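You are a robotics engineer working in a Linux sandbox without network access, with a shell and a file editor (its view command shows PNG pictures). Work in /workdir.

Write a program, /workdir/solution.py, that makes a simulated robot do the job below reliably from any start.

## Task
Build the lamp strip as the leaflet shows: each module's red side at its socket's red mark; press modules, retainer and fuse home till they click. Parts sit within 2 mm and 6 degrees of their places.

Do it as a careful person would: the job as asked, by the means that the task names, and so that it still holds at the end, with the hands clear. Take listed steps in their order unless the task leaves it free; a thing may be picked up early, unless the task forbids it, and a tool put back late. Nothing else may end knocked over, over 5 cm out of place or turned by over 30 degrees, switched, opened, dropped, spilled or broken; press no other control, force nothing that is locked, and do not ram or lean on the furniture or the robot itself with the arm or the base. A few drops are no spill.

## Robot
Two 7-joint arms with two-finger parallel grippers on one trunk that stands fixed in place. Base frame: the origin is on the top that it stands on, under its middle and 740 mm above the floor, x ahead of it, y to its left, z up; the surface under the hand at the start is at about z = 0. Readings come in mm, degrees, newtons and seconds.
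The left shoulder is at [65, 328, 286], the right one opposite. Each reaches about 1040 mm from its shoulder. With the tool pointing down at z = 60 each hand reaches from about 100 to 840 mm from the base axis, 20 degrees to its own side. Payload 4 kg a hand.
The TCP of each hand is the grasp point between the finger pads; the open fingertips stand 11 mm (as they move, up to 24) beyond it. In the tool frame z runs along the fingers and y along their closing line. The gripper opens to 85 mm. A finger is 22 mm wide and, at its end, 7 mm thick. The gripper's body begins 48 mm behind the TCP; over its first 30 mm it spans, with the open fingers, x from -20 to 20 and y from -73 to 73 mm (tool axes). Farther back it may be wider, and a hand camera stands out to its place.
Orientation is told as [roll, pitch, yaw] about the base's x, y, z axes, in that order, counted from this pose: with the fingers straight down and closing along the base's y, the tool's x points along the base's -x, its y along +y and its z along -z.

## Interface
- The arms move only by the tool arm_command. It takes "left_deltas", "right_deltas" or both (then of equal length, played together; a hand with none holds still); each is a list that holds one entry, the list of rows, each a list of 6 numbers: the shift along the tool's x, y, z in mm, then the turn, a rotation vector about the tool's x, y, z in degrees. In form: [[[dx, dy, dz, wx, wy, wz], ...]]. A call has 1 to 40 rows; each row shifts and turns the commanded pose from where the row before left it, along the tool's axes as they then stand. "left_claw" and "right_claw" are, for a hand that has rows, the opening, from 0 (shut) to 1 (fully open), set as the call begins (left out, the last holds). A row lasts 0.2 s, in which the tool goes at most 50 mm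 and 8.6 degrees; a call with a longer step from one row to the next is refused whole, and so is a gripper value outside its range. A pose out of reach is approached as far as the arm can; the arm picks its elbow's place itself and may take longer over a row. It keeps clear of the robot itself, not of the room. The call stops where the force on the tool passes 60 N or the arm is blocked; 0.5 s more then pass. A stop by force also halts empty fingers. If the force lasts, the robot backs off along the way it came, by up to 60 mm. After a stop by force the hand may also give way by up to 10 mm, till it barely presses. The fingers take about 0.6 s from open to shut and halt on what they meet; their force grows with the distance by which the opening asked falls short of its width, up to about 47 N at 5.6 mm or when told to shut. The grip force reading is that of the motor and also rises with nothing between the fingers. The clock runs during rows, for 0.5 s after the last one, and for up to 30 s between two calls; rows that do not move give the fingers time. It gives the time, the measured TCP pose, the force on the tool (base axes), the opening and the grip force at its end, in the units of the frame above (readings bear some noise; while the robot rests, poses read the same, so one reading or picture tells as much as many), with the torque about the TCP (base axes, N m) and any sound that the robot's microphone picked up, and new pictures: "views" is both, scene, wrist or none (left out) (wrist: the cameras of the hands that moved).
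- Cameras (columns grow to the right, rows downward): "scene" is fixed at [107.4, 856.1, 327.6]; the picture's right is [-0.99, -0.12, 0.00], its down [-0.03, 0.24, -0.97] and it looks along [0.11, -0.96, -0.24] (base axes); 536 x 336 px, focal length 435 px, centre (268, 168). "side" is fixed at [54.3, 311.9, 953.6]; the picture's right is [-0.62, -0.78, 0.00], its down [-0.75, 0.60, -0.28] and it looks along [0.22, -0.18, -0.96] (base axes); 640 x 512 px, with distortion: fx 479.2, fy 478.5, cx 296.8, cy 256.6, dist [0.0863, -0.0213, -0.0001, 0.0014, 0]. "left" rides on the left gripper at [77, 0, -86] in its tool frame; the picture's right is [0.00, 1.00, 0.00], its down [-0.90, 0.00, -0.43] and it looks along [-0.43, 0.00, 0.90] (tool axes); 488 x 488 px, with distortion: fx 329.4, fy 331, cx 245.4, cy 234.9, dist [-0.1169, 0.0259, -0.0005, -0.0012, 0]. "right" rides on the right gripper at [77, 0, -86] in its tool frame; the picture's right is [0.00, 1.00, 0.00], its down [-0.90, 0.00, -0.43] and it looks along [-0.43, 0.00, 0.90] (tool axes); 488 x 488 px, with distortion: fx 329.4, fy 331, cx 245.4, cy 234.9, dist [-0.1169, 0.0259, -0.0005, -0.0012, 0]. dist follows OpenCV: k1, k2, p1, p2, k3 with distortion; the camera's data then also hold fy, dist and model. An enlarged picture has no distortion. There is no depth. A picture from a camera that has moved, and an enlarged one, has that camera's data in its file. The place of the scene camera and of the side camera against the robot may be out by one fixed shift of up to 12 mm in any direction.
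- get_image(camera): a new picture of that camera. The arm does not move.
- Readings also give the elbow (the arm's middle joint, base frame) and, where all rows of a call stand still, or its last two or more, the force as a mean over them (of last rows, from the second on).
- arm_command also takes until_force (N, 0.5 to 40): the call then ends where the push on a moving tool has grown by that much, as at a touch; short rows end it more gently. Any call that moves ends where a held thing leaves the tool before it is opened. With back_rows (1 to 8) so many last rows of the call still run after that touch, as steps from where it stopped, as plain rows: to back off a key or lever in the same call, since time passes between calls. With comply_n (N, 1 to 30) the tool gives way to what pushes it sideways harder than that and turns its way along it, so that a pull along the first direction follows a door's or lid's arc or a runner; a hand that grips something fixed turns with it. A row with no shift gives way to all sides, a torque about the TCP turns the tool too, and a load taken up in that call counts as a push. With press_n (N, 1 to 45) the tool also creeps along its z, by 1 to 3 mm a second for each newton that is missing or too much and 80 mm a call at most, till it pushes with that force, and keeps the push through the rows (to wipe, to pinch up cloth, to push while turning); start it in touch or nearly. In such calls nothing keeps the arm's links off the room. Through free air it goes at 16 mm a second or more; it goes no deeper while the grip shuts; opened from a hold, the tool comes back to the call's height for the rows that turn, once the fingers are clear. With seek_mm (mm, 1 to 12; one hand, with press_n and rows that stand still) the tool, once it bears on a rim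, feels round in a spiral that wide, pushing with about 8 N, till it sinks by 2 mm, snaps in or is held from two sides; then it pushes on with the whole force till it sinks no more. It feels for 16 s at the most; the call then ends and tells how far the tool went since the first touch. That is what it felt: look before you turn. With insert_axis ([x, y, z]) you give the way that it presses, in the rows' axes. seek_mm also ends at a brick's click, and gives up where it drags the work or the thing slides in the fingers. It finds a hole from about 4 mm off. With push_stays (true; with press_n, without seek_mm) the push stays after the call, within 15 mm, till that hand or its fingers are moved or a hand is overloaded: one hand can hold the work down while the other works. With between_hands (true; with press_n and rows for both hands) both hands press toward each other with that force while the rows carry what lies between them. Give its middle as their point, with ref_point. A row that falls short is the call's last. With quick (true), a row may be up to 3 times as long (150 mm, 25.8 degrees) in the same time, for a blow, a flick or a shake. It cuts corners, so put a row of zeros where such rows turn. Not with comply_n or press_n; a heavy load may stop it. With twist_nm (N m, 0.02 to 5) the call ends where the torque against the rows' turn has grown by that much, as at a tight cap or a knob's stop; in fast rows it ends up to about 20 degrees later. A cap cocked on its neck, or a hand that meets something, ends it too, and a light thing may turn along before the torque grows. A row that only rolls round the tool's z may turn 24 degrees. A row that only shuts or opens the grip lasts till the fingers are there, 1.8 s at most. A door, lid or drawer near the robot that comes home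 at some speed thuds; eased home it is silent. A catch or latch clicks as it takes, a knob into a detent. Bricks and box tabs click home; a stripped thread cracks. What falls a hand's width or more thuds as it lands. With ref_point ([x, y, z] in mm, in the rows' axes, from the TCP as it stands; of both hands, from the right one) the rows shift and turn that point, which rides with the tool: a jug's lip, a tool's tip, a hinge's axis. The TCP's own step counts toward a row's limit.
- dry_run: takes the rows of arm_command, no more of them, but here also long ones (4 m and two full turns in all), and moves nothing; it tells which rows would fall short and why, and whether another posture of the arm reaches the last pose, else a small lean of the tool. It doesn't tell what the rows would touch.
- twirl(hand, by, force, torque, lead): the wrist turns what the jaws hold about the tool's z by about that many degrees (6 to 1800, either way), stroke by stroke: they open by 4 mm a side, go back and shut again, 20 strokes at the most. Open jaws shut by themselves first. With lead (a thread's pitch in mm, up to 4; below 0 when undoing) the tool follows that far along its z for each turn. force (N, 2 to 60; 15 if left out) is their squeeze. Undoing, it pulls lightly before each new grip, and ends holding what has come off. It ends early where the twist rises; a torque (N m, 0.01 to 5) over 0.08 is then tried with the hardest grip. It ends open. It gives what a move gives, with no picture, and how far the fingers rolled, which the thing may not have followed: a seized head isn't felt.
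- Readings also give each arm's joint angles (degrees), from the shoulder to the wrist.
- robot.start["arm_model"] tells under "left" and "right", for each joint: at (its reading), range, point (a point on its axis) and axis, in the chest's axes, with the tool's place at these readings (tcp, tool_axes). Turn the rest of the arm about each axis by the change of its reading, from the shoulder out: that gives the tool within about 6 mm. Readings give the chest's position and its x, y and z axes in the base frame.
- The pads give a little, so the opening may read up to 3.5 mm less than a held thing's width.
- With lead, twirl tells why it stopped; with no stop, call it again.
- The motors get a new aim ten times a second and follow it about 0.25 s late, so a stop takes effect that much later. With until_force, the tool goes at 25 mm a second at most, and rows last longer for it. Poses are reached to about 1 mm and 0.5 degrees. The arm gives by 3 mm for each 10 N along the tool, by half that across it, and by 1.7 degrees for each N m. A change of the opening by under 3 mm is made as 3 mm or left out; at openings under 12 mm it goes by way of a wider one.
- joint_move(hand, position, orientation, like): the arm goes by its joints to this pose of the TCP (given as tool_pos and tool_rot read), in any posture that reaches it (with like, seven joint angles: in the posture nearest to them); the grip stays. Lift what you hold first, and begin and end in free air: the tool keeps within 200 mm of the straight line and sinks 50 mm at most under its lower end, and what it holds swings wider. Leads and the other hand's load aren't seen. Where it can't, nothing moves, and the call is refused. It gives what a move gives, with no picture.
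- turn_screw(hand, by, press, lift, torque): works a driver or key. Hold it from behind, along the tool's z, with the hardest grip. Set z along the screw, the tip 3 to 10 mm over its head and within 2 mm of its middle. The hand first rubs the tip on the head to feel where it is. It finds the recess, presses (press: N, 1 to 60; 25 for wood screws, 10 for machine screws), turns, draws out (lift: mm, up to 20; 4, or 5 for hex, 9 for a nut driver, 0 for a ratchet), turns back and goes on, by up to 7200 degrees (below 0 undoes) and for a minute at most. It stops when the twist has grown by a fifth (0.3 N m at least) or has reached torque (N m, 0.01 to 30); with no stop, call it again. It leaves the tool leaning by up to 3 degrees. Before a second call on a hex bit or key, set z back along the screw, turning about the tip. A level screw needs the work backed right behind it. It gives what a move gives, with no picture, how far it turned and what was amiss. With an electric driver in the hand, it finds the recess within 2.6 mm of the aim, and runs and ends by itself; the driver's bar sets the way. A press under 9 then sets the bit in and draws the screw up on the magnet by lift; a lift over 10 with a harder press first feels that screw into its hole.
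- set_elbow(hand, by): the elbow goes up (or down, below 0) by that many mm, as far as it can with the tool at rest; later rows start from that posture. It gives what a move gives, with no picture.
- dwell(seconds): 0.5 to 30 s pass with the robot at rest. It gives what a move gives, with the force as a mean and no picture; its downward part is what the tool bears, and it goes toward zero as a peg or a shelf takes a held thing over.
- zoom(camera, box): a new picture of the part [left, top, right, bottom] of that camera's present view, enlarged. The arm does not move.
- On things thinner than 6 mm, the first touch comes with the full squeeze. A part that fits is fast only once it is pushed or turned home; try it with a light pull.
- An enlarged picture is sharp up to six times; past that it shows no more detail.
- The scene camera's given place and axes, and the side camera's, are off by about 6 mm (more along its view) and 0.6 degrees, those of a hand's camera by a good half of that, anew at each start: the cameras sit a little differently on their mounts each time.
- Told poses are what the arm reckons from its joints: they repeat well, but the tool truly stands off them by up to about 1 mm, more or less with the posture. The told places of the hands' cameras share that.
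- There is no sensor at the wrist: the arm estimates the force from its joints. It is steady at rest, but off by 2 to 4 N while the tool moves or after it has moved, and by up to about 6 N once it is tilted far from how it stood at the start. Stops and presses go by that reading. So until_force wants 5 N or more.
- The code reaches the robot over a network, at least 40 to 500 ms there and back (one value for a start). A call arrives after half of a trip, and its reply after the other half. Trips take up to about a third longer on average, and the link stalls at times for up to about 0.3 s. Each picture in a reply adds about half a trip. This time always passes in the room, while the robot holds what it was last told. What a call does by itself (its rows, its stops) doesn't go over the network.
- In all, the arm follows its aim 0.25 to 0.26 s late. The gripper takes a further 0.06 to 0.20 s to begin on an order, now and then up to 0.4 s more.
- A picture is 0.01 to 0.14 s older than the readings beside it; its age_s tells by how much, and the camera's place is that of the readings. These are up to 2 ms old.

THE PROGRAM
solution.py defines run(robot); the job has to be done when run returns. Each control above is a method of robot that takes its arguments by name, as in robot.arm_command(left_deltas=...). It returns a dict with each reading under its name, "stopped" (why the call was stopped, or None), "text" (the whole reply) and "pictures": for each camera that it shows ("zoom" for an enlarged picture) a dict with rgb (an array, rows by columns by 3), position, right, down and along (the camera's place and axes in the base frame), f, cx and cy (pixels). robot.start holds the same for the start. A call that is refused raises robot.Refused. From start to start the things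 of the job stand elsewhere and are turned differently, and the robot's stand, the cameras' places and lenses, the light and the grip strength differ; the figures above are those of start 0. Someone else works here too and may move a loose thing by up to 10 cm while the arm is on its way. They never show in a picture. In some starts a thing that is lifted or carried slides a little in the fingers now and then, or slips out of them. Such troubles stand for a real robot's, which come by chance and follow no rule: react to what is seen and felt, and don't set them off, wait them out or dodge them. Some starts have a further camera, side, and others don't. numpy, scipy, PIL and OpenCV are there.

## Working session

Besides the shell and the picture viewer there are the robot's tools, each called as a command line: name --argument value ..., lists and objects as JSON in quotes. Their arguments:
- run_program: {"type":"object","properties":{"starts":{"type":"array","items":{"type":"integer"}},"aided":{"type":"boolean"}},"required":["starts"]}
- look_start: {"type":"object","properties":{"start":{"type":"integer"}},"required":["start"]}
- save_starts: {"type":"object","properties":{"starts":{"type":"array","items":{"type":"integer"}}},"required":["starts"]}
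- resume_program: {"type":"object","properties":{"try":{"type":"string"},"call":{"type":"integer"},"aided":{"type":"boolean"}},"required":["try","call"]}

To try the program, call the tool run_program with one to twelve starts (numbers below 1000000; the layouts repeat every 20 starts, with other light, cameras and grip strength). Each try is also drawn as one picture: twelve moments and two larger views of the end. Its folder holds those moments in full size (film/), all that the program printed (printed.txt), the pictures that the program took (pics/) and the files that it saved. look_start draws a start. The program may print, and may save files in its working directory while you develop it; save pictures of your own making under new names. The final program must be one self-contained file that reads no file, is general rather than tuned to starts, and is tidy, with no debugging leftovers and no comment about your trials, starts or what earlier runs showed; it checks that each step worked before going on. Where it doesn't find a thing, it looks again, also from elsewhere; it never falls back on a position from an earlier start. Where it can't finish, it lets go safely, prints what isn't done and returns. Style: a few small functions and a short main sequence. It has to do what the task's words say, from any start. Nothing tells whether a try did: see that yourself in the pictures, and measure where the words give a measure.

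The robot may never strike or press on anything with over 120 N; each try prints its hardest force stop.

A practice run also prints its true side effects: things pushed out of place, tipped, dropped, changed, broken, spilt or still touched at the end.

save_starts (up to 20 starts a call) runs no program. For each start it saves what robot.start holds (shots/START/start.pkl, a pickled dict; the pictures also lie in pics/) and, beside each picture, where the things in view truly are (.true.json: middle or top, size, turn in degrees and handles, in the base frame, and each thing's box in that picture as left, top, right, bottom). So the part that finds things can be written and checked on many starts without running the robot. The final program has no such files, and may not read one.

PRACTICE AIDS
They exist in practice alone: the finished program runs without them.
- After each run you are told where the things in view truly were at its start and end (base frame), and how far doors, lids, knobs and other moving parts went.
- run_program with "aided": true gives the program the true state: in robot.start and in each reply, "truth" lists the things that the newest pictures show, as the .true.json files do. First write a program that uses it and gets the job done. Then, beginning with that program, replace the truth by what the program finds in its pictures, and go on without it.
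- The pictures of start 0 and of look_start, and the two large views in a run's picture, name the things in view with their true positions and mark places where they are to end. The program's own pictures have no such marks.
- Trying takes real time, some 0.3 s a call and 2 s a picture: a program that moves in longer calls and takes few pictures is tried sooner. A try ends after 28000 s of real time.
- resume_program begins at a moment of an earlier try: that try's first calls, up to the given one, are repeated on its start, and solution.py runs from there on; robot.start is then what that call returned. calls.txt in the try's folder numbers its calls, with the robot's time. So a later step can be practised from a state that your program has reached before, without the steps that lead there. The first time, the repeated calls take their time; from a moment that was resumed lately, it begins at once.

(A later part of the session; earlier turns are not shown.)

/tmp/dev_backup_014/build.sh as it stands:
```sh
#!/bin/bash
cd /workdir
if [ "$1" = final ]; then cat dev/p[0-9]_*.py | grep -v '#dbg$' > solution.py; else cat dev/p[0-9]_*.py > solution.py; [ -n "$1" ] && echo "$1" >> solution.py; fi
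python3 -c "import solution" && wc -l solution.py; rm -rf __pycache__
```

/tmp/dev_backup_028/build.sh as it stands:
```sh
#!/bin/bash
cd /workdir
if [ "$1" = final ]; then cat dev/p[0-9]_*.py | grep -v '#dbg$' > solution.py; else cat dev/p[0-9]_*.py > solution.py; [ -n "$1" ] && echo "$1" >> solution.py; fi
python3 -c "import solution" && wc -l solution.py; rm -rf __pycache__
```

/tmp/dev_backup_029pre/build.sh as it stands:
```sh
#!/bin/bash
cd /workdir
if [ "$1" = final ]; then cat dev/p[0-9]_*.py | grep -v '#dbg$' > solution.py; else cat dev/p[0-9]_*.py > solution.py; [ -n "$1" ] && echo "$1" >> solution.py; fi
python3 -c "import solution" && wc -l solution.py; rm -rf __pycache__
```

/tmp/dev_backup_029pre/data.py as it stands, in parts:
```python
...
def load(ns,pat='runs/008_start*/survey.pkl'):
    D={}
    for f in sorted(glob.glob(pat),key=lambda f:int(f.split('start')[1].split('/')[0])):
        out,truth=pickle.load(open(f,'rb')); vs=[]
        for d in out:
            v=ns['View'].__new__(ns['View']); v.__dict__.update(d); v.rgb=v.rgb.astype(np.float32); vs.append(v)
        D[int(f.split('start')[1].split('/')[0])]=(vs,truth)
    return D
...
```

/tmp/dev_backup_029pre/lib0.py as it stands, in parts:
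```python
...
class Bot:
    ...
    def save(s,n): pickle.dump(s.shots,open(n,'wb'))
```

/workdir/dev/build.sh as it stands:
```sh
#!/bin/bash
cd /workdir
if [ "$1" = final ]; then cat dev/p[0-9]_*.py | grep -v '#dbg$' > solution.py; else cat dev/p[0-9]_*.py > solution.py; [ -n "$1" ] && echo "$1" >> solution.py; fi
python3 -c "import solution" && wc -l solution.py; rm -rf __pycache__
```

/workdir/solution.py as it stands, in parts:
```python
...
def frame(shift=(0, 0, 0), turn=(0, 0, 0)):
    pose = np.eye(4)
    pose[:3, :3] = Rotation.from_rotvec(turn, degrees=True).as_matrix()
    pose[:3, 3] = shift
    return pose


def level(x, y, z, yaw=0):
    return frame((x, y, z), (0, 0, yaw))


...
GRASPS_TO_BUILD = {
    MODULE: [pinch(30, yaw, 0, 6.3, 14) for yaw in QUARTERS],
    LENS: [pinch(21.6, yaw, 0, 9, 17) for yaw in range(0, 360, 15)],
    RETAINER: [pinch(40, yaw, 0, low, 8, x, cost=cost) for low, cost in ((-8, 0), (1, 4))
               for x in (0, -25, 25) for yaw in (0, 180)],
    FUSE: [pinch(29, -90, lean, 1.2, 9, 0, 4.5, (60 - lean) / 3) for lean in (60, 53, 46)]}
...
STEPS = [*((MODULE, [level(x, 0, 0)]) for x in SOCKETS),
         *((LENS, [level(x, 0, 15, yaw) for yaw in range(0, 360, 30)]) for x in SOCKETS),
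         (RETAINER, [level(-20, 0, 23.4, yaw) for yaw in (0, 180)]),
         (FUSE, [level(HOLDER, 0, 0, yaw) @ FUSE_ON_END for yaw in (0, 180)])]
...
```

run_program --starts '[80,81,82,83,84,85,86,87,88,89,90,91]'

```text
start 80: the program ran to its end; ended at 708 s after 358 calls; force stops 0; side effects: none; picture: runs/029_start80/film.png
truly, at the start (base frame, mm): finned heat sink middle [245.0, 90.0, 40.0], turned -90.0 degrees; frosted lens middle [209.0, -243.0, 19.0], turned 52.0 degrees; frosted lens middle [381.0, -147.0, 19.0], turned 8.0 degrees; frosted lens middle [426.0, -9.0, 19.0], turned -58.0 degrees; white lamp module middle [170.0, 295.0, 16.0], turned 132.0 degrees; white lamp module middle [288.0, 364.0, 16.0], turned 86.0 degrees; white lamp module middle [385.0, 285.0, 16.0], turned -154.0 degrees; black lens retainer middle [365.0, 90.0, 22.0], turned -90.0 degrees; yellow blade fuse middle [443.0, -118.0, 11.0], turned 47.0 degrees; lamp strip leaflet middle [586.0, 71.0, 133.0], turned -89.0 degrees; lamp strip kit board middle [305.0, 90.0, 10.0], turned -90.0 degrees
truly, at the end (base frame, mm): finned heat sink middle [244.0, 87.0, 40.0], turned -90.0 degrees; frosted lens middle [244.0, 47.0, 65.0], turned -8.0 degrees; frosted lens middle [244.0, 107.0, 65.0], turned -5.0 degrees; frosted lens middle [243.0, 167.0, 65.0], turned 32.0 degrees; white lamp module middle [244.0, 47.0, 48.0], turned -90.0 degrees; white lamp module middle [244.0, 107.0, 48.0], turned -90.0 degrees; white lamp module middle [244.0, 167.0, 48.0], turned -90.0 degrees; black lens retainer middle [244.0, 107.0, 66.0], turned -90.0 degrees; yellow blade fuse middle [244.0, -23.0, 55.0], turned -90.0 degrees; beige work t-shirt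 middle [325.0, 686.0, 41.0], its own corners (two of the hem, then the upper outer ends) [[189.0, 730.0, 2.0], [325.0, 705.0, 1.0], [239.0, 609.0, 3.0], [255.0, 765.0, 1.0]], the middle of its top edge [465.0, 677.0, 9.0], 13% lying open
Trouble: the module has been moved
The lamp strip is built.

start 81: the program ran to its end; ended at 602 s after 311 calls; force stops 0; side effects: none; picture: runs/029_start81/film.png
truly, at the start (base frame, mm): finned heat sink middle [295.0, 140.0, 40.0], turned -90.0 degrees; frosted lens middle [174.0, 34.0, 13.0], turned 3.0 degrees; frosted lens middle [348.0, -132.0, 19.0], turned -90.0 degrees; frosted lens middle [296.0, -45.0, 19.0], turned 41.0 degrees; white lamp module middle [230.0, 253.0, 16.0], turned -179.0 degrees; white lamp module middle [357.0, 385.0, 16.0], turned -93.0 degrees; white lamp module middle [443.0, 343.0, 16.0], turned 67.0 degrees; black lens retainer middle [415.0, 140.0, 22.0], turned -90.0 degrees; yellow blade fuse middle [486.0, -81.0, 11.0], turned 63.0 degrees; lamp strip kit board middle [355.0, 140.0, 10.0], turned -90.0 degrees; lamp strip leaflet middle [631.0, 94.0, 133.0], turned -90.0 degrees
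truly, at the end (base frame, mm): finned heat sink middle [335.0, 174.0, 40.0], turned -89.0 degrees; frosted lens middle [335.0, 134.0, 65.0], turned -25.0 degrees; frosted lens middle [333.0, 254.0, 65.0], turned -70.0 degrees; frosted lens middle [335.0, 194.0, 65.0], turned 132.0 degrees; white lamp module middle [334.0, 254.0, 48.0], turned -89.0 degrees; white lamp module middle [336.0, 134.0, 48.0], turned -89.0 degrees; white lamp module middle [335.0, 194.0, 48.0], turned -89.0 degrees; black lens retainer middle [335.0, 194.0, 66.0], turned -89.0 degrees; yellow blade fuse middle [337.0, 64.0, 55.0], turned -89.0 degrees; beige work t-shirt middle [375.0, 736.0, 41.0], its own corners (two of the hem, then the upper outer ends) [[239.0, 780.0, 2.0], [375.0, 755.0, 1.0], [289.0, 659.0, 3.0], [305.0, 815.0, 1.0]], the middle of its top edge [515.0, 727.0, 9.0], 13% lying open
The lamp strip is built.

start 82: the program ran to its end; ended at 603 s after 340 calls; force stops 0; side effects: none; picture: runs/029_start82/film.png
truly, at the start (base frame, mm): finned heat sink middle [245.0, 90.0, 40.0], turned -90.0 degrees; frosted lens middle [54.0, -94.0, 13.0], turned -40.0 degrees; frosted lens middle [303.0, -190.0, 19.0], turned 178.0 degrees; frosted lens middle [309.0, 172.0, 19.0], turned -168.0 degrees; white lamp module middle [174.0, 193.0, 16.0], turned 85.0 degrees; white lamp module middle [210.0, 323.0, 16.0], turned -124.0 degrees; white lamp module middle [355.0, 307.0, 16.0], turned -58.0 degrees; black lens retainer middle [365.0, 90.0, 22.0], turned -90.0 degrees; yellow blade fuse middle [399.0, -100.0, 11.0], turned -86.0 degrees; lamp strip leaflet middle [589.0, 103.0, 133.0], turned -90.0 degrees; beige work t-shirt middle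 [325.0, 686.0, 41.0], its own corners (two of the hem, then the upper outer ends) [[189.0, 730.0, 2.0], [325.0, 705.0, 1.0], [239.0, 609.0, 3.0], [255.0, 765.0, 1.0]], the middle of its top edge [465.0, 677.0, 9.0], 13% lying open; lamp strip kit board middle [305.0, 90.0, 10.0], turned -90.0 degrees
truly, at the end (base frame, mm): finned heat sink middle [243.0, 88.0, 40.0], turned -90.0 degrees; frosted lens middle [243.0, 49.0, 65.0], turned -136.0 degrees; frosted lens middle [243.0, 109.0, 65.0], turned -135.0 degrees; frosted lens middle [243.0, 168.0, 65.0], turned -77.0 degrees; white lamp module middle [243.0, 108.0, 48.0], turned -90.0 degrees; white lamp module middle [243.0, 168.0, 48.0], turned -90.0 degrees; white lamp module middle [243.0, 48.0, 48.0], turned -90.0 degrees; black lens retainer middle [243.0, 108.0, 66.0], turned -90.0 degrees; yellow blade fuse middle [243.0, -22.0, 55.0], turned -90.0 degrees; beige work t-shirt middle [325.0, 686.0, 41.0], its own corners (two of the hem, then the upper outer ends) [[189.0, 730.0, 2.0], [325.0, 705.0, 1.0], [239.0, 609.0, 3.0], [255.0, 765.0, 1.0]], the middle of its top edge [465.0, 677.0, 9.0], 13% lying open
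The lamp strip is built.

start 83: the program ran to its end; ended at 591 s after 307 calls; force stops 0; side effects: none; picture: runs/029_start83/film.png
truly, at the start (base frame, mm): finned heat sink middle [297.0, 51.0, 40.0], turned -89.0 degrees; frosted lens middle [267.0, -249.0, 19.0], turned -157.0 degrees; frosted lens middle [400.0, -233.0, 19.0], turned 166.0 degrees; frosted lens middle [335.0, -157.0, 19.0], turned -15.0 degrees; white lamp module middle [230.0, 308.0, 16.0], turned 99.0 degrees; white lamp module middle [291.0, 329.0, 16.0], turned 177.0 degrees; white lamp module middle [412.0, 207.0, 16.0], turned -19.0 degrees; black lens retainer middle [417.0, 53.0, 22.0], turned -89.0 degrees; yellow blade fuse middle [488.0, -138.0, 11.0], turned 134.0 degrees; lamp strip leaflet middle [625.0, 40.0, 133.0], turned -90.0 degrees; lamp strip kit board middle [357.0, 52.0, 10.0], turned -89.0 degrees
truly, at the end (base frame, mm): finned heat sink middle [295.0, 49.0, 40.0], turned -89.0 degrees; frosted lens middle [295.0, 9.0, 65.0], turned -165.0 degrees; frosted lens middle [294.0, 129.0, 65.0], turned -111.0 degrees; frosted lens middle [295.0, 69.0, 65.0], turned 26.0 degrees; white lamp module middle [295.0, 9.0, 48.0], turned -89.0 degrees; white lamp module middle [294.0, 69.0, 48.0], turned -89.0 degrees; white lamp module middle [294.0, 129.0, 48.0], turned -89.0 degrees; black lens retainer middle [294.0, 69.0, 66.0], turned -89.0 degrees; yellow blade fuse middle [297.0, -62.0, 55.0], turned -89.0 degrees; beige work t-shirt middle [375.0, 636.0, 41.0], its own corners (two of the hem, then the upper outer ends) [[239.0, 680.0, 2.0], [375.0, 655.0, 1.0], [289.0, 559.0, 3.0], [305.0, 715.0, 1.0]], the middle of its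 top edge [514.0, 627.0, 9.0], 13% lying open
The lamp strip is built.

start 84: the program ran to its end; ended at 525 s after 308 calls; force stops 0; side effects: none; picture: runs/029_start84/film.png
truly, at the start (base frame, mm): finned heat sink middle [295.0, 40.0, 40.0], turned -90.0 degrees; frosted lens middle [165.0, 93.0, 13.0], turned -177.0 degrees; frosted lens middle [292.0, -189.0, 19.0], turned 165.0 degrees; frosted lens middle [475.0, -35.0, 19.0], turned -3.0 degrees; white lamp module middle [216.0, 134.0, 16.0], turned -93.0 degrees; white lamp module middle [254.0, 240.0, 16.0], turned -133.0 degrees; white lamp module middle [433.0, 188.0, 16.0], turned 127.0 degrees; black lens retainer middle [415.0, 40.0, 22.0], turned -90.0 degrees; yellow blade fuse middle [418.0, -103.0, 11.0], turned 101.0 degrees; lamp strip leaflet middle [632.0, -10.0, 133.0], turned -88.0 degrees; lamp strip kit board middle [355.0, 40.0, 10.0], turned -90.0 degrees
truly, at the end (base frame, mm): finned heat sink middle [293.0, 38.0, 40.0], turned -90.0 degrees; frosted lens middle [293.0, 118.0, 65.0], turned -153.0 degrees; frosted lens middle [293.0, -2.0, 65.0], turned 154.0 degrees; frosted lens middle [293.0, 58.0, 65.0], turned 73.0 degrees; white lamp module middle [293.0, 58.0, 48.0], turned -90.0 degrees; white lamp module middle [293.0, 118.0, 48.0], turned -90.0 degrees; white lamp module middle [293.0, -2.0, 48.0], turned -90.0 degrees; black lens retainer middle [293.0, 58.0, 66.0], turned -90.0 degrees; yellow blade fuse middle [293.0, -72.0, 55.0], turned -90.0 degrees; beige work t-shirt middle [375.0, 636.0, 41.0], its own corners (two of the hem, then the upper outer ends) [[239.0, 680.0, 2.0], [375.0, 655.0, 1.0], [289.0, 559.0,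 3.0], [305.0, 715.0, 1.0]], the middle of its top edge [515.0, 627.0, 9.0], 13% lying open
The lamp strip is built.

start 85: the program ran to its end; ended at 632 s after 321 calls; force stops 0; side effects: none; picture: runs/029_start85/film.png
truly, at the start (base frame, mm): finned heat sink middle [315.0, 41.0, 40.0], turned 81.0 degrees; frosted lens middle [194.0, -35.0, 13.0], turned 129.0 degrees; frosted lens middle [328.0, -203.0, 19.0], turned 29.0 degrees; frosted lens middle [477.0, -16.0, 19.0], turned 93.0 degrees; white lamp module middle [196.0, 184.0, 14.0], turned 81.0 degrees; white lamp module middle [291.0, 326.0, 16.0], turned -167.0 degrees; white lamp module middle [343.0, 214.0, 16.0], turned -141.0 degrees; black lens retainer middle [415.0, 40.0, 22.0], turned -90.0 degrees; yellow blade fuse middle [479.0, -125.0, 11.0], turned 140.0 degrees; lamp strip leaflet middle [631.0, 109.0, 133.0], turned -92.0 degrees; lamp strip kit board middle [355.0, 40.0, 10.0], turned -90.0 degrees; beige work t-shirt middle [375.0, 636.0, 41.0], its own corners (two of the hem, then the upper outer ends) [[239.0, 680.0, 2.0], [375.0, 655.0, 1.0], [289.0, 559.0, 3.0], [305.0, 715.0, 1.0]], the middle of its top edge [515.0, 627.0, 9.0], 13% lying open
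truly, at the end (base frame, mm): finned heat sink middle [313.0, 41.0, 40.0], turned 80.0 degrees; frosted lens middle [309.0, 21.0, 65.0], turned 165.0 degrees; frosted lens middle [319.0, 80.0, 65.0], turned -14.0 degrees; frosted lens middle [300.0, -38.0, 65.0], turned 143.0 degrees; white lamp module middle [310.0, 21.0, 48.0], turned 80.0 degrees; white lamp module middle [320.0, 80.0, 48.0], turned 80.0 degrees; white lamp module middle [300.0, -38.0, 48.0], turned 80.0 degrees; black lens retainer middle [310.0, 21.0, 66.0], turned -100.0 degrees; yellow blade fuse middle [332.0, 149.0, 55.0], turned 80.0 degrees; beige work t-shirt middle [375.0, 636.0, 41.0], its own corners (two of the hem, then the upper outer ends) [[239.0, 680.0, 2.0], [375.0, 655.0, 1.0], [289.0, 559.0, 3.0], [305.0, 715.0, 1.0]], the middle of its top edge [515.0, 627.0, 9.0], 13% lying open
Trouble: the lens has been moved
The lamp strip is built.

start 86: the program ran to its end; ended at 583 s after 341 calls; force stops 0; side effects: none; picture: runs/029_start86/film.png
truly, at the start (base frame, mm): finned heat sink middle [300.0, 95.0, 40.0], turned -90.0 degrees; frosted lens middle [161.0, 157.0, 13.0], turned -49.0 degrees; frosted lens middle [306.0, -208.0, 19.0], turned 142.0 degrees; frosted lens middle [466.0, -126.0, 19.0], turned -176.0 degrees; white lamp module middle [206.0, 233.0, 16.0], turned 150.0 degrees; white lamp module middle [263.0, 349.0, 16.0], turned 115.0 degrees; white lamp module middle [370.0, 174.0, 16.0], turned -98.0 degrees; black lens retainer middle [420.0, 96.0, 22.0], turned -90.0 degrees; yellow blade fuse middle [364.0, 65.0, 11.0], turned 27.0 degrees; lamp strip kit board middle [360.0, 96.0, 10.0], turned -90.0 degrees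; lamp strip leaflet middle [627.0, 92.0, 133.0], turned -89.0 degrees
truly, at the end (base frame, mm): finned heat sink middle [297.0, 18.0, 40.0], turned -89.0 degrees; frosted lens middle [296.0, 98.0, 65.0], turned -16.0 degrees; frosted lens middle [298.0, -22.0, 65.0], turned 133.0 degrees; frosted lens middle [297.0, 38.0, 65.0], turned -63.0 degrees; white lamp module middle [298.0, -22.0, 48.0], turned -89.0 degrees; white lamp module middle [297.0, 38.0, 48.0], turned -89.0 degrees; white lamp module middle [296.0, 98.0, 48.0], turned -89.0 degrees; black lens retainer middle [297.0, 38.0, 66.0], turned -89.0 degrees; yellow blade fuse middle [299.0, -92.0, 55.0], turned -89.0 degrees; beige work t-shirt middle [375.0, 686.0, 41.0], its own corners (two of the hem, then the upper outer ends) [[239.0, 730.0, 2.0], [375.0, 705.0, 1.0], [289.0, 609.0, 3.0], [305.0, 765.0, 1.0]], the middle of its top edge [515.0, 677.0, 9.0], 13% lying open
The lamp strip is built.

start 87: the program ran to its end; ended at 557 s after 328 calls; force stops 0; side effects: none; picture: runs/029_start87/film.png
truly, at the start (base frame, mm): finned heat sink middle [245.0, 90.0, 40.0], turned -90.0 degrees; frosted lens middle [178.0, -47.0, 19.0], turned -140.0 degrees; frosted lens middle [384.0, -168.0, 19.0], turned 109.0 degrees; frosted lens middle [424.0, 55.0, 19.0], turned 87.0 degrees; white lamp module middle [160.0, 206.0, 16.0], turned -141.0 degrees; white lamp module middle [291.0, 364.0, 16.0], turned 41.0 degrees; white lamp module middle [358.0, 254.0, 16.0], turned -10.0 degrees; black lens retainer middle [365.0, 90.0, 22.0], turned -90.0 degrees; yellow blade fuse middle [446.0, -68.0, 11.0], turned -22.0 degrees; lamp strip leaflet middle [582.0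, 77.0, 133.0], turned -89.0 degrees; lamp strip kit board middle [305.0, 90.0, 10.0], turned -90.0 degrees
truly, at the end (base frame, mm): finned heat sink middle [243.0, 88.0, 40.0], turned -90.0 degrees; frosted lens middle [243.0, 47.0, 65.0], turned -60.0 degrees; frosted lens middle [243.0, 108.0, 65.0], turned 129.0 degrees; frosted lens middle [243.0, 168.0, 65.0], turned 147.0 degrees; white lamp module middle [243.0, 168.0, 48.0], turned -90.0 degrees; white lamp module middle [243.0, 48.0, 48.0], turned -90.0 degrees; white lamp module middle [243.0, 108.0, 48.0], turned -90.0 degrees; black lens retainer middle [243.0, 108.0, 66.0], turned -90.0 degrees; yellow blade fuse middle [243.0, -23.0, 55.0], turned -90.0 degrees; beige work t-shirt middle [325.0, 686.0, 41.0], its own corners (two of the hem, then the upper outer ends) [[189.0, 730.0, 2.0], [325.0, 705.0, 1.0], [239.0, 609.0, 3.0], [255.0, 765.0, 1.0]], the middle of its top edge [465.0, 677.0, 9.0], 13% lying open
The lamp strip is built.

start 88: the program ran to its end; ended at 694 s after 344 calls; force stops 0; side effects: none; picture: runs/029_start88/film.png
truly, at the start (base frame, mm): finned heat sink middle [295.0, 140.0, 40.0], turned -90.0 degrees; frosted lens middle [275.0, -89.0, 19.0], turned 109.0 degrees; frosted lens middle [311.0, -207.0, 19.0], turned 63.0 degrees; frosted lens middle [470.0, 38.0, 19.0], turned 42.0 degrees; white lamp module middle [197.0, 338.0, 14.0], turned -83.0 degrees; white lamp module middle [362.0, 422.0, 16.0], turned -124.0 degrees; white lamp module middle [410.0, 296.0, 16.0], turned -38.0 degrees; black lens retainer middle [415.0, 140.0, 22.0], turned -90.0 degrees; yellow blade fuse middle [464.0, -70.0, 11.0], turned 62.0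 degrees; lamp strip kit board middle [355.0, 140.0, 10.0], turned -90.0 degrees; lamp strip leaflet middle [628.0, 119.0, 133.0], turned -88.0 degrees
truly, at the end (base frame, mm): finned heat sink middle [293.0, 140.0, 40.0], turned -90.0 degrees; frosted lens middle [293.0, 160.0, 65.0], turned 135.0 degrees; frosted lens middle [293.0, 100.0, 65.0], turned 111.0 degrees; frosted lens middle [293.0, 220.0, 65.0], turned 135.0 degrees; white lamp module middle [293.0, 100.0, 48.0], turned -90.0 degrees; white lamp module middle [293.0, 160.0, 48.0], turned -90.0 degrees; white lamp module middle [293.0, 220.0, 48.0], turned -90.0 degrees; black lens retainer middle [293.0, 160.0, 66.0], turned -90.0 degrees; yellow blade fuse middle [293.0, 30.0, 56.0], turned -90.0 degrees; beige work t-shirt middle [375.0, 736.0, 41.0], its own corners (two of the hem, then the upper outer ends) [[239.0, 780.0, 2.0], [375.0, 755.0, 1.0], [289.0, 659.0, 3.0], [305.0, 815.0, 1.0]], the middle of its top edge [515.0, 727.0, 9.0], 13% lying open
Trouble: the right hand did not arrive (stopped in row 4 (right hand): the held thing left the tool; the commanded pose is now the measured one)
The lamp strip is built.

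start 89: the program ran to its end; ended at 587 s after 301 calls; force stops 0; side effects: none; picture: runs/029_start89/film.png
truly, at the start (base frame, mm): finned heat sink middle [295.0, -10.0, 40.0], turned -90.0 degrees; frosted lens middle [153.0, -117.0, 13.0], turned -133.0 degrees; frosted lens middle [370.0, -309.0, 19.0], turned 101.0 degrees; frosted lens middle [483.0, -188.0, 19.0], turned 47.0 degrees; white lamp module middle [221.0, 199.0, 16.0], turned 102.0 degrees; white lamp module middle [286.0, 232.0, 16.0], turned -109.0 degrees; white lamp module middle [425.0, 200.0, 16.0], turned 128.0 degrees; black lens retainer middle [415.0, -10.0, 22.0], turned -90.0 degrees; yellow blade fuse middle [472.0, -68.0, 11.0], turned 149.0 degrees; lamp strip leaflet middle [620.0, -13.0, 133.0], turned -89.0 degrees; lamp strip kit board middle [355.0, -10.0, 10.0], turned -90.0 degrees
truly, at the end (base frame, mm): finned heat sink middle [293.0, -12.0, 40.0], turned -90.0 degrees; frosted lens middle [293.0, -52.0, 65.0], turned -148.0 degrees; frosted lens middle [293.0, 9.0, 65.0], turned -175.0 degrees; frosted lens middle [292.0, 68.0, 65.0], turned 105.0 degrees; white lamp module middle [293.0, -52.0, 48.0], turned -90.0 degrees; white lamp module middle [292.0, 68.0, 48.0], turned -90.0 degrees; white lamp module middle [293.0, 8.0, 48.0], turned -90.0 degrees; black lens retainer middle [293.0, 8.0, 66.0], turned -90.0 degrees; yellow blade fuse middle [293.0, -122.0, 55.0], turned -90.0 degrees; beige work t-shirt middle [375.0, 586.0, 41.0], its own corners (two of the hem, then the upper outer ends) [[239.0, 630.0, 2.0], [375.0, 605.0, 1.0], [289.0, 509.0, 3.0], [305.0, 665.0, 1.0]], the middle of its top edge [515.0, 577.0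, 9.0], 13% lying open
The lamp strip is built.

start 90: the program ran to its end; ended at 599 s after 296 calls; force stops 0; side effects: none; picture: runs/029_start90/film.png
truly, at the start (base frame, mm): finned heat sink middle [295.0, 40.0, 40.0], turned -90.0 degrees; frosted lens middle [212.0, 7.0, 19.0], turned 55.0 degrees; frosted lens middle [454.0, -240.0, 19.0], turned 171.0 degrees; frosted lens middle [492.0, -82.0, 19.0], turned -21.0 degrees; white lamp module middle [242.0, 218.0, 16.0], turned -108.0 degrees; white lamp module middle [313.0, 273.0, 16.0], turned 10.0 degrees; white lamp module middle [418.0, 197.0, 16.0], turned -139.0 degrees; black lens retainer middle [415.0, 40.0, 22.0], turned -90.0 degrees; yellow blade fuse middle [469.0, 23.0, 11.0], turned 34.0 degrees; lamp strip leaflet middle [629.0, 27.0, 133.0], turned -90.0 degrees; lamp strip kit board middle [355.0, 40.0, 10.0], turned -90.0 degrees; beige work t-shirt middle [375.0, 636.0, 41.0], its own corners (two of the hem, then the upper outer ends) [[239.0, 680.0, 2.0], [375.0, 655.0, 1.0], [289.0, 559.0, 3.0], [305.0, 715.0, 1.0]], the middle of its top edge [515.0, 627.0, 9.0], 13% lying open
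truly, at the end (base frame, mm): finned heat sink middle [293.0, 39.0, 40.0], turned -90.0 degrees; frosted lens middle [293.0, 59.0, 65.0], turned -13.0 degrees; frosted lens middle [293.0, -1.0, 65.0], turned 103.0 degrees; frosted lens middle [293.0, 119.0, 65.0], turned -57.0 degrees; white lamp module middle [293.0, 119.0, 48.0], turned -90.0 degrees; white lamp module middle [293.0, 59.0, 48.0], turned -90.0 degrees; white lamp module middle [293.0, -1.0, 48.0], turned -89.0 degrees; black lens retainer middle [293.0, 59.0, 66.0], turned -90.0 degrees; yellow blade fuse middle [294.0, -71.0, 55.0], turned -89.0 degrees; beige work t-shirt middle [375.0, 636.0, 41.0], its own corners (two of the hem, then the upper outer ends) [[239.0, 680.0, 2.0], [375.0, 655.0, 1.0], [289.0, 559.0, 3.0], [305.0, 715.0, 1.0]], the middle of its top edge [515.0, 627.0, 9.0], 13% lying open
Trouble: the lens has been moved
The lamp strip is built.

start 91: the program ran to its end; ended at 510 s after 299 calls; force stops 0; side effects: none; picture: runs/029_start91/film.png
truly, at the start (base frame, mm): finned heat sink middle [295.0, 40.0, 40.0], turned -90.0 degrees; frosted lens middle [236.0, -258.0, 19.0], turned -135.0 degrees; frosted lens middle [476.0, -193.0, 19.0], turned 125.0 degrees; frosted lens middle [320.0, -182.0, 19.0], turned 88.0 degrees; white lamp module middle [291.0, 205.0, 16.0], turned 61.0 degrees; white lamp module middle [355.0, 305.0, 16.0], turned 164.0 degrees; white lamp module middle [405.0, 192.0, 16.0], turned -35.0 degrees; black lens retainer middle [415.0, 40.0, 22.0], turned -90.0 degrees; yellow blade fuse middle [475.0, -49.0, 11.0], turned 117.0 degrees; lamp strip leaflet middle [629.0, 60.0, 133.0], turned -88.0 degrees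; lamp strip kit board middle [355.0, 40.0, 10.0], turned -90.0 degrees; beige work t-shirt middle [375.0, 636.0, 41.0], its own corners (two of the hem, then the upper outer ends) [[239.0, 680.0, 2.0], [375.0, 655.0, 1.0], [289.0, 559.0, 3.0], [305.0, 715.0, 1.0]], the middle of its top edge [514.0, 627.0, 9.0], 13% lying open
truly, at the end (base frame, mm): finned heat sink middle [292.0, 42.0, 40.0], turned -90.0 degrees; frosted lens middle [292.0, 62.0, 65.0], turned -159.0 degrees; frosted lens middle [292.0, 2.0, 65.0], turned 176.0 degrees; frosted lens middle [292.0, 122.0, 65.0], turned 45.0 degrees; white lamp module middle [292.0, 2.0, 48.0], turned -90.0 degrees; white lamp module middle [292.0, 62.0, 48.0], turned -90.0 degrees; white lamp module middle [292.0, 122.0, 48.0], turned -90.0 degrees; black lens retainer middle [292.0, 62.0, 66.0], turned -90.0 degrees; yellow blade fuse middle [292.0, -68.0, 55.0], turned -90.0 degrees; beige work t-shirt middle [375.0, 636.0, 41.0], its own corners (two of the hem, then the upper outer ends) [[239.0, 680.0, 2.0], [375.0, 655.0, 1.0], [289.0, 559.0, 3.0], [305.0, 715.0, 1.0]], the middle of its top edge [514.0, 627.0, 9.0], 13% lying open
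The lamp strip is built.
```

```bash
cd /workdir; md5sum solution.py; ls runs/029_start88; cat runs/029_start88/printed.txt; grep -n -i "left the tool\|heard\|thud" runs/029_start88/calls.txt | cut -c1-260 | head -30; tail -50 runs/029_start88/calls.txt | cut -c1-220
```

```text
86fcb8870627f2ba0beb8846645af70b  solution.py
calls.txt
film
film.png
pics
printed.txt
solution.py
Trouble: the right hand did not arrive (stopped in row 4 (right hand): the held thing left the tool; the commanded pose is now the measured one)
The lamp strip is built.
295 569.9 s arm_command
296 570.1 s zoom
297 600.5 s dry_run
298 603.9 s arm_command
299 604.2 s zoom
300 605.0 s zoom
301 609.5 s dry_run
302 610.8 s arm_command
303 611.0 s zoom
304 611.9 s zoom
305 612.3 s dry_run
306 613.3 s arm_command
307 617.4 s arm_command
308 617.6 s zoom
309 619.8 s arm_command
310 621.8 s arm_command
311 623.1 s arm_command
312 627.5 s arm_command
313 632.7 s arm_command
314 634.4 s arm_command
315 636.6 s arm_command
316 645.4 s dry_run
317 647.9 s arm_command
318 648.2 s zoom
319 649.0 s zoom
320 649.5 s dry_run
321 650.5 s arm_command
322 654.6 s arm_command
323 654.8 s zoom
324 657.0 s arm_command
325 658.9 s arm_command
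326 660.3 s arm_command
327 660.6 s zoom
328 664.2 s arm_command
329 664.5 s zoom
330 665.6 s zoom
331 667.7 s arm_command
332 669.9 s arm_command
333 670.2 s zoom
334 671.4 s arm_command
335 671.6 s zoom
336 675.4 s arm_command
337 675.6 s zoom
338 679.0 s arm_command
339 681.2 s arm_command
340 683.0 s arm_command
341 684.8 s arm_command
342 685.9 s arm_command
343 691.5 s arm_command
344 693.6 s joint_move
```

View /workdir/runs/029_start88/film.png

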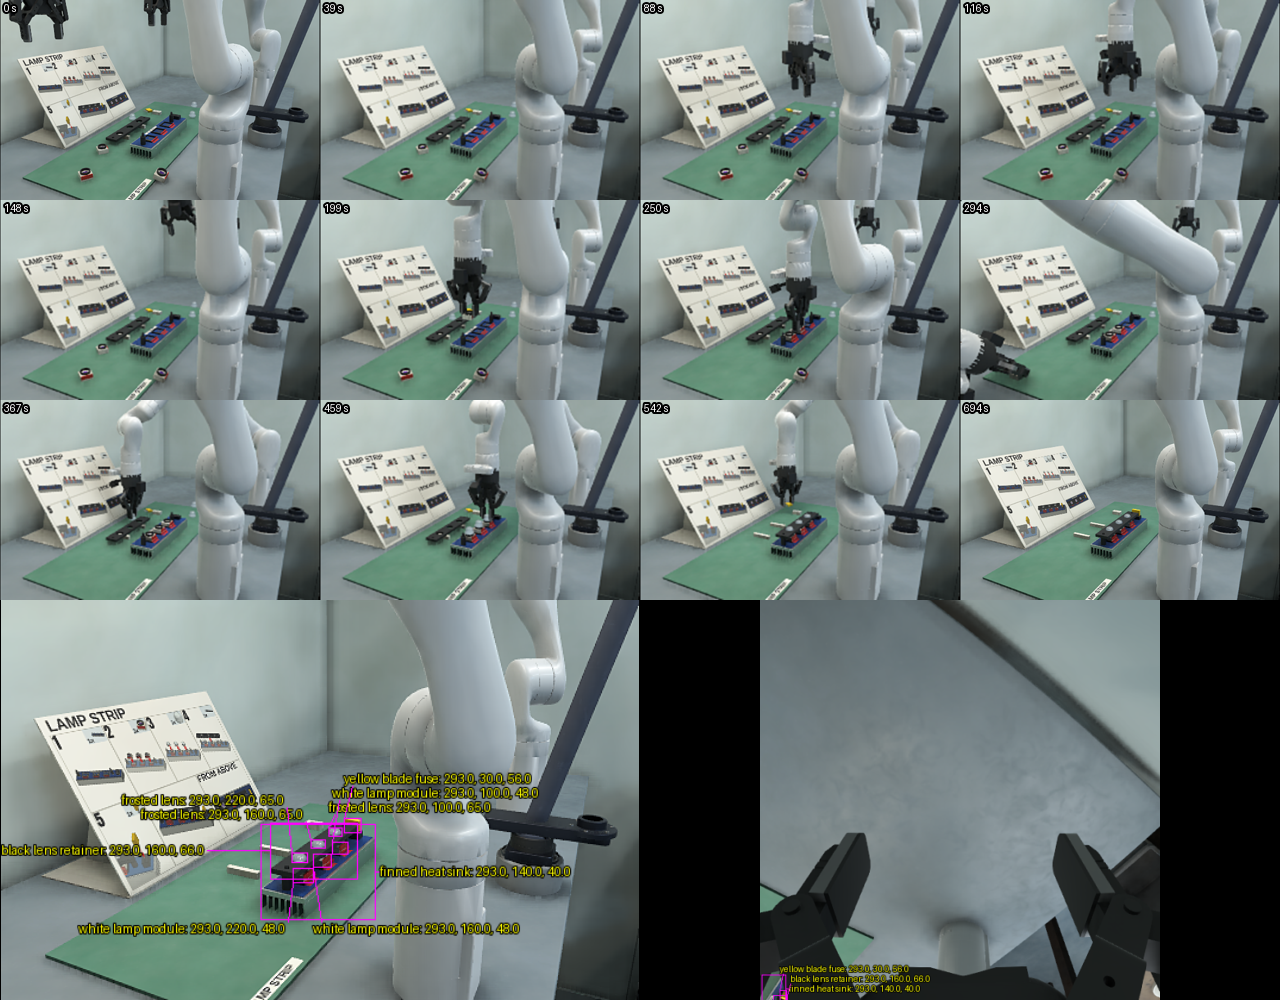

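```bash
cd /workdir; cmp solution.py /tmp/solution_final_a.py && echo same; cat dev/resume_head.txt; sed -n 270,297p runs/029_start88/calls.txt; ls runs/029_start88/pics | tail -20
dev/build.sh 'def run(robot):
    print("START", robot.start["text"][:900])
    hand = Hand(robot, "right")
    print("force", hand.reading("contact_force"), "gap", hand.reading("finger_gap"))
    hand.command([STILL] * 3, gap=43)
    hand.rise()
    print("heard after:", repr(hand.heard))
    r = robot.get_image(camera="scene")
    for t in r.get("truth", []):
        print(t)
'
```

```text
same

def resumed(robot):
    robot.start['arm_model'] = {s: {'point': [[60, y, -128]]} for s, y in (('left', 330), ('right', -330))}
    robot.start['chest position'] = [0, 0, 286]
    robot.start['pictures'] = {s: dict(f=329.4, dist=[-.1169], cx=245.4, cy=234.9) for s in ('left', 'right')}
    return Bench(robot)
270 517.6 s zoom
271 524.5 s dry_run
272 528.3 s arm_command
273 528.5 s zoom
274 529.3 s zoom
275 529.8 s dry_run
276 530.7 s arm_command
277 534.8 s arm_command
278 535.1 s zoom
279 536.2 s arm_command
280 536.5 s zoom
281 538.6 s arm_command
282 540.6 s arm_command
283 541.9 s arm_command
284 543.4 s arm_command
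285 545.1 s arm_command
286 546.1 s arm_command
287 550.2 s arm_command
288 550.5 s zoom
289 553.4 s arm_command
290 553.6 s zoom
291 559.7 s arm_command
292 561.8 s joint_move
293 566.7 s arm_command
294 567.0 s zoom
295 569.9 s arm_command
296 570.1 s zoom
297 600.5 s dry_run
345_zoom.json
345_zoom.png
356_zoom.json
356_zoom.png
357_zoom.json
357_zoom.png
361_zoom.json
361_zoom.png
365_zoom.json
365_zoom.png
367_zoom.json
367_zoom.png
368_zoom.json
368_zoom.png
372_zoom.json
372_zoom.png
374_zoom.json
374_zoom.png
376_zoom.json
376_zoom.png
1130 solution.py
```

```bash
cd /workdir; dev/build.sh "$(cat dev/resume_head.txt)"'
def run(robot):
    print("START", robot.start["text"][:1200])
    hand = resumed(robot).hands[0]
    print(hand.side, "force", hand.reading("contact_force"), "gap", hand.reading("finger_gap"))
    hand.command([STILL] * 3, gap=43)
    hand.rise()
    print("heard after:", repr(hand.heard))
    r = robot.get_image(camera="scene")
    for t in r.get("truth", []):
        print(t)
'
```

```text
1136 solution.py
```

resume_program --try "runs/029_start88" --call 339 --aided true

```text
start 88: the program ran to its end; ended at 685 s after 3 calls; force stops 0; side effects: none; picture: runs/030_start88/film.png
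truly, at the start (base frame, mm): finned heat sink middle [295.0, 140.0, 40.0], turned -90.0 degrees; frosted lens middle [275.0, -89.0, 19.0], turned 109.0 degrees; frosted lens middle [311.0, -207.0, 19.0], turned 63.0 degrees; frosted lens middle [470.0, 38.0, 19.0], turned 42.0 degrees; white lamp module middle [197.0, 338.0, 14.0], turned -83.0 degrees; white lamp module middle [362.0, 422.0, 16.0], turned -124.0 degrees; white lamp module middle [410.0, 296.0, 16.0], turned -38.0 degrees; black lens retainer middle [415.0, 140.0, 22.0], turned -90.0 degrees; yellow blade fuse middle [464.0, -70.0, 11.0], turned 62.0 degrees; lamp strip kit board middle [355.0, 140.0, 10.0], turned -90.0 degrees; lamp strip leaflet middle [628.0, 119.0, 133.0], turned -88.0 degrees
truly, at the end (base frame, mm): finned heat sink middle [293.0, 140.0, 40.0], turned -90.0 degrees; frosted lens middle [293.0, 160.0, 65.0], turned 135.0 degrees; frosted lens middle [293.0, 100.0, 65.0], turned 111.0 degrees; frosted lens middle [293.0, 220.0, 65.0], turned 135.0 degrees; white lamp module middle [293.0, 100.0, 48.0], turned -90.0 degrees; white lamp module middle [293.0, 160.0, 48.0], turned -90.0 degrees; white lamp module middle [293.0, 220.0, 48.0], turned -90.0 degrees; black lens retainer middle [293.0, 160.0, 66.0], turned -90.0 degrees; yellow blade fuse middle [293.0, 30.0, 56.0], turned -90.0 degrees; lamp strip kit board middle [355.0, 140.0, 10.0], turned -90.0 degrees; lamp strip leaflet middle [628.0, 119.0, 133.0], turned -88.0 degrees
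START clock: 681.2
left_tool_pos: [293.1, 0.2, 66.2]
left_tool_rot: [-0.3, -30.9, 89.7]
left_contact_force: [1.4, 1.4, 0.8]
left_mean force: [1.23, 1.58, 1.13]
left_wrist_torque: [-0.22, 0.36, 0.24]
left_finger_gap: 43.2
left_grasp_force: 0.1
left_joint angles: [53.8, 51.8, -18.9, 85.5, 26.1, 76.7, 7.3]
left_elbow: [259.0, 67.7, 548.0]
right_tool_pos: [310.6, -679.5, 280.4]
right_tool_rot: [0.0, -0.1, 125.5]
right_contact_force: [0.7, 0.2, 0.1]
right_mean force: [0.62, 0.3, 0.1]
right_wrist_torque: [-0.17, 0.04, -0.15]
right_finger_gap: 85.2
right_grasp_force: 0.0
right_joint angles: [-53.4, 18.1, 1.6, 89.6, -0.6, 72.3, 0.6]
right_elbow: [134.0, -437.8, 686.0]
left joints allow a turn about the tool's z of: [200.0, -250.0]
chest position: [-0.0, -0.0, 286.0]
chest axes: [[1.0, 0.0, 0.0], [0.0, 1.0, 0.0], [0.0, 0.0, 1.0]]
right force [0.7, 0.2, 0.1] gap 85.2
heard after: ''
{'name': 'finned heat sink', 'centre': [293.0, 140.0, 40.0], 'size': [260.0, 72.0, 68.0], 'yaw': -90.0, 'tilt': 0, 'foot_top_z': [6.0, 74.0]}
{'name': 'frosted lens', 'centre': [293.0, 160.0, 65.0], 'size': [27.0, 27.0, 25.0], 'yaw': 135.0, 'tilt': 0, 'foot_top_z': [53.0, 78.0]}
{'name': 'frosted lens', 'centre': [293.0, 100.0, 65.0], 'size': [27.0, 27.0, 25.0], 'yaw': 111.0, 'tilt': 0, 'foot_top_z': [53.0, 78.0]}
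{'name': 'frosted lens', 'centre': [293.0, 220.0, 65.0], 'size': [27.0, 27.0, 25.0], 'yaw': 135.0, 'tilt': 0, 'foot_top_z': [53.0, 78.0]}
{'name': 'white lamp module', 'centre': [293.0, 100.0, 48.0], 'size': [30.0, 30.0, 20.0], 'yaw': -90.0, 'tilt': 0, 'foot_top_z': [38.0, 59.0]}
{'name': 'white lamp module', 'centre': [293.0, 160.0, 48.0], 'size': [30.0, 30.0, 20.0], 'yaw': -90.0, 'tilt': 0, 'foot_top_z': [38.0, 59.0]}
{'name': 'white lamp module', 'centre': [293.0, 220.0, 48.0], 'size': [30.0, 30.0, 20.0], 'yaw': -90.0, 'tilt': 0, 'foot_top_z': [38.0, 59.0]}
{'name': 'black lens retainer', 'centre': [293.0, 160.0, 66.0], 'size': [214.0, 40.0, 8.0], 'yaw': -90.0, 'tilt': 0, 'foot_top_z': [62.0, 70.0]}
{'name': 'yellow blade fuse', 'centre': [293.0, 30.0, 56.0], 'size': [9.0, 29.0, 32.0], 'yaw': -90.0, 'tilt': 1, 'foot_top_z': [40.0, 72.0]}
{'name': 'lamp strip kit board', 'centre': [355.0, 140.0, 10.0], 'size': [700.0, 300.0, 19.0], 'yaw': -90.0, 'tilt': 0, 'foot_top_z': [0.0, 19.0]}
{'name': 'lamp strip leaflet', 'centre': [628.0, 119.0, 133.0], 'size': [420.0, 193.0, 265.0], 'yaw': -88.0, 'tilt': 0, 'foot_top_z': [0.0, 265.0]}
```

```bash
cd /workdir; dev/build.sh "$(cat dev/resume_head.txt)"'
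def run(robot):
    print("PRESS", [l for l in robot.start["text"].splitlines() if l.startswith("left_") or "heard" in l or "clock" in l])
    hand = resumed(robot).hands[1]
    inner = hand.call
    def call(control, **a):
        r = inner(control, **a)
        print(control, [l for l in r["text"].splitlines() if l.startswith(("left_tool", "left_contact", "left_joint a", "clock")) or "heard" in l or "short" in l or "stop" in l])
        return r
    hand.call = call
    hand.command([STILL] * 3, gap=43)
    hand.rise()
    r = robot.get_image(camera="scene")
    print([t for t in r.get("truth", []) if "fuse" in t["name"]])
'
```

```text
1139 solution.py
```

resume_program --try "runs/029_start88" --call 338 --aided true

```text
start 88: the program ran to its end; ended at 687 s after 5 calls; force stops 0; side effects: none; picture: runs/031_start88/film.png
truly, at the start (base frame, mm): finned heat sink middle [295.0, 140.0, 40.0], turned -90.0 degrees; frosted lens middle [275.0, -89.0, 19.0], turned 109.0 degrees; frosted lens middle [311.0, -207.0, 19.0], turned 63.0 degrees; frosted lens middle [470.0, 38.0, 19.0], turned 42.0 degrees; white lamp module middle [197.0, 338.0, 14.0], turned -83.0 degrees; white lamp module middle [362.0, 422.0, 16.0], turned -124.0 degrees; white lamp module middle [410.0, 296.0, 16.0], turned -38.0 degrees; black lens retainer middle [415.0, 140.0, 22.0], turned -90.0 degrees; yellow blade fuse middle [464.0, -70.0, 11.0], turned 62.0 degrees; lamp strip kit board middle [355.0, 140.0, 10.0], turned -90.0 degrees; lamp strip leaflet middle [628.0, 119.0, 133.0], turned -88.0 degrees
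truly, at the end (base frame, mm): finned heat sink middle [293.0, 140.0, 40.0], turned -90.0 degrees; frosted lens middle [293.0, 160.0, 65.0], turned 135.0 degrees; frosted lens middle [293.0, 100.0, 65.0], turned 110.0 degrees; frosted lens middle [293.0, 220.0, 65.0], turned 135.0 degrees; white lamp module middle [293.0, 100.0, 48.0], turned -90.0 degrees; white lamp module middle [293.0, 160.0, 48.0], turned -90.0 degrees; white lamp module middle [293.0, 220.0, 48.0], turned -90.0 degrees; black lens retainer middle [293.0, 160.0, 66.0], turned -90.0 degrees; yellow blade fuse middle [293.0, 30.0, 56.0], turned -90.0 degrees; lamp strip kit board middle [355.0, 140.0, 10.0], turned -90.0 degrees; lamp strip leaflet middle [628.0, 119.0, 133.0], turned -88.0 degrees
PRESS ['clock: 679.0', 'left_tool_pos: [293.0, -0.0, 66.6]', 'left_tool_rot: [-0.2, -30.8, 89.6]', 'left_contact_force: [-1.3, 1.6, 45.0]', 'left_mean force: [-0.58, 1.8, 32.71]', 'left_wrist_torque: [0.47, 0.37, 0.4]', 'left_finger_gap: 0.0', 'left_grasp_force: 36.3', 'left_joint angles: [53.7, 51.7, -19.1, 85.5, 26.2, 76.7, 7.3]', 'left_elbow: [259.0, 67.7, 548.0]', 'heard: snap']
arm_command ['clock: 681.7', 'left_tool_pos: [293.2, -0.3, 66.8]', 'left_tool_rot: [-0.3, -30.8, 89.7]', 'left_contact_force: [0.7, 2.9, -0.1]', 'left_joint angles: [53.8, 51.7, -18.9, 85.4, 26.1, 76.7, 7.3]']
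arm_command ['clock: 683.4', 'left_tool_pos: [294.0, 5.8, 114.7]', 'left_tool_rot: [0.4, -29.7, 89.3]', 'left_contact_force: [1.4, 0.7, -2.1]', 'left_joint angles: [52.0, 46.3, -20.3, 85.8, 24.5, 80.6, 9.9]']
arm_command ['clock: 685.2', 'left_tool_pos: [319.3, 6.3, 114.5]', 'left_tool_rot: [0.5, -29.9, 89.3]', 'left_contact_force: [-1.5, 3.7, -0.6]', 'left_joint angles: [50.3, 47.4, -19.6, 83.0, 25.4, 81.8, 12.6]']
arm_command ['clock: 686.3', 'left_tool_pos: [319.1, 6.8, 135.7]', 'left_tool_rot: [0.3, -29.5, 89.4]', 'left_contact_force: [1.2, 1.4, -2.4]', 'left_joint angles: [50.1, 45.3, -20.0, 82.6, 24.9, 83.7, 13.3]']
[{'name': 'yellow blade fuse', 'centre': [293.0, 30.0, 56.0], 'size': [9.0, 29.0, 32.0], 'yaw': -90.0, 'tilt': 1, 'foot_top_z': [40.0, 72.0]}]
```

```bash
cd /workdir; cp /tmp/solution_final_a.py solution.py; md5sum solution.py; cmp solution.py runs/029_start88/solution.py && echo "final file restored"
```

```text
86fcb8870627f2ba0beb8846645af70b  solution.py
final file restored
```

```bash
cd /workdir; md5sum solution.py; python3 - <<'E'
import sys; sys.dont_write_bytecode=True
import numpy as np, json, solution as S
np.set_printoptions(suppress=True, precision=1)
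sink=S.level(293,140,37.6,-90)
for seat in S.STEPS[-1][1]:
    for g in S.GRASPS_TO_BUILD[S.FUSE][:1]:
        t=sink@seat@g.pose
        print('TCP when home', t[:3,3], 'tool z', t[:3,2], 'fuse origin', (sink@seat)[:3,3])
for n in (365,367,368,372,374,376):
    d=json.load(open(f'runs/029_start88/pics/{n}_zoom.json'))
    cam=S.frame(d['position']); cam[:3,:3]=np.c_[d['right'],d['down'],d['along']]
    print(n,(cam@np.linalg.inv(S.TOOL_TO_CAMERA))[:3,3], {k:d[k] for k in d if k in('camera','box','f')})
from PIL import Image
ims=[Image.open(f'runs/029_start88/pics/{n}_zoom.png').convert('RGB').resize((400,400)) for n in (361,365,368,372,374,376)]
m=Image.new('RGB',(1200,800))
for i,im in enumerate(ims): m.paste(im,(i%3*400,i//3*400))
m.save('/tmp/m88.png')
E
for f in runs/027_*/log.txt runs/028_*/log.txt; do echo "$f $(grep '^  press' $f | tail -1)"; done
```

```text
86fcb8870627f2ba0beb8846645af70b  solution.py
TCP when home [293.   13.4  76.1] tool z [ 0.   0.5 -0.9] fuse origin [293.   34.5  60.6]
TCP when home [293.   46.6  76.1] tool z [-0.  -0.5 -0.9] fuse origin [293.   25.5  60.6]
365 [ 354.6 -118.5   53.8] {'f': 730.5}
367 [295.7  13.4 136. ] {'f': 291.2}
368 [295.8  13.3 135.7] {'f': 734.6}
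372 [293.2   6.3  98.6] {'f': 764.8}
374 [292.9   4.6  95.3] {'f': 768.7}
376 [293.3   4.2  82.9] {'f': 768.7}
runs/027_start52/log.txt   press [0.1, 5.8, 46.3] 28.8 [ 0.78 -4.67 -7.47]
runs/027_start53/log.txt   press [-2.7, 3.1, 44.4] 28.9 [ 1.11 -1.77 -5.01]
runs/027_start54/log.txt   press [-1.0, 4.3, 43.6] 28.8 [-0.41 -1.85 -5.02]
runs/027_start55/log.txt   press [-4.3, 2.0, 44.3] 28.9 [ 0.77 -0.09 -6.13]
runs/027_start56/log.txt   press [-3.1, 5.8, 44.7] 28.8 [-0.13 -2.29 -4.97]
runs/027_start57/log.txt   press [-2.1, 3.9, 42.2] 28.9 [ 0.67 -3.34 -3.63]
runs/027_start58/log.txt   press [-2.4, 6.3, 45.0] 28.8 [ 0.56 -3.46 -5.6 ]
runs/027_start59/log.txt   press [-4.1, 5.2, 45.6] 28.8 [ 1.01 -1.54 -5.92]
runs/027_start60/log.txt   press [-0.6, 4.9, 43.8] 28.8 [ 0.04 -0.68 -4.81]
runs/027_start61/log.txt   press [-3.4, 3.1, 45.2] 28.8 [ 0.64 -2.28 -5.78]
runs/027_start62/log.txt   press [-0.2, 6.4, 44.5] 28.7 [ 1.01 -2.4  -5.93]
runs/027_start63/log.txt   press [-1.1, 3.5, 45.0] 28.8 [-0.44 -0.9  -5.02]
runs/028_start64/log.txt   press [-4.7, 7.6, 44.7] 28.8 [ 1.08 -1.73 -3.94]
runs/028_start65/log.txt   press [-2.2, 2.9, 46.4] 28.8 [-0.39  0.25 -6.35]
runs/028_start66/log.txt   press [-1.7, 3.6, 45.4] 28.8 [-0.25 -3.77 -7.89]
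runs/028_start67/log.txt   press [-4.7, 5.0, 44.5] 28.8 [ 1.22 -2.72 -5.5 ]
runs/028_start68/log.txt   press [-2.2, 3.9, 44.7] 28.7 [ 0.1  -2.   -6.82]
runs/028_start69/log.txt   press [-4.5, 8.1, 44.8] 28.8 [ 0.25 -1.13 -6.32]
runs/028_start70/log.txt   press [-5.8, -6.4, 40.4] 28.9 [-0.86  0.39 -8.87]
runs/028_start71/log.txt   press [1.2, 6.8, 45.1] 28.8 [ 0.36 -3.3  -8.3 ]
runs/028_start73/log.txt   press [-2.2, 4.0, 43.9] 28.8 [  0.72  -1.17 -10.14]
runs/028_start74/log.txt   press [-3.4, 5.0, 45.0] 28.8 [ 0.57 -0.01 -2.64]
runs/028_start76/log.txt   press [-3.9, 8.3, 46.1] 28.9 [-0.08 -2.3  -6.66]
runs/028_start79/log.txt   press [-0.9, 0.5, 45.8] 28.8 [ 0.88 -2.25 -5.4 ]
```

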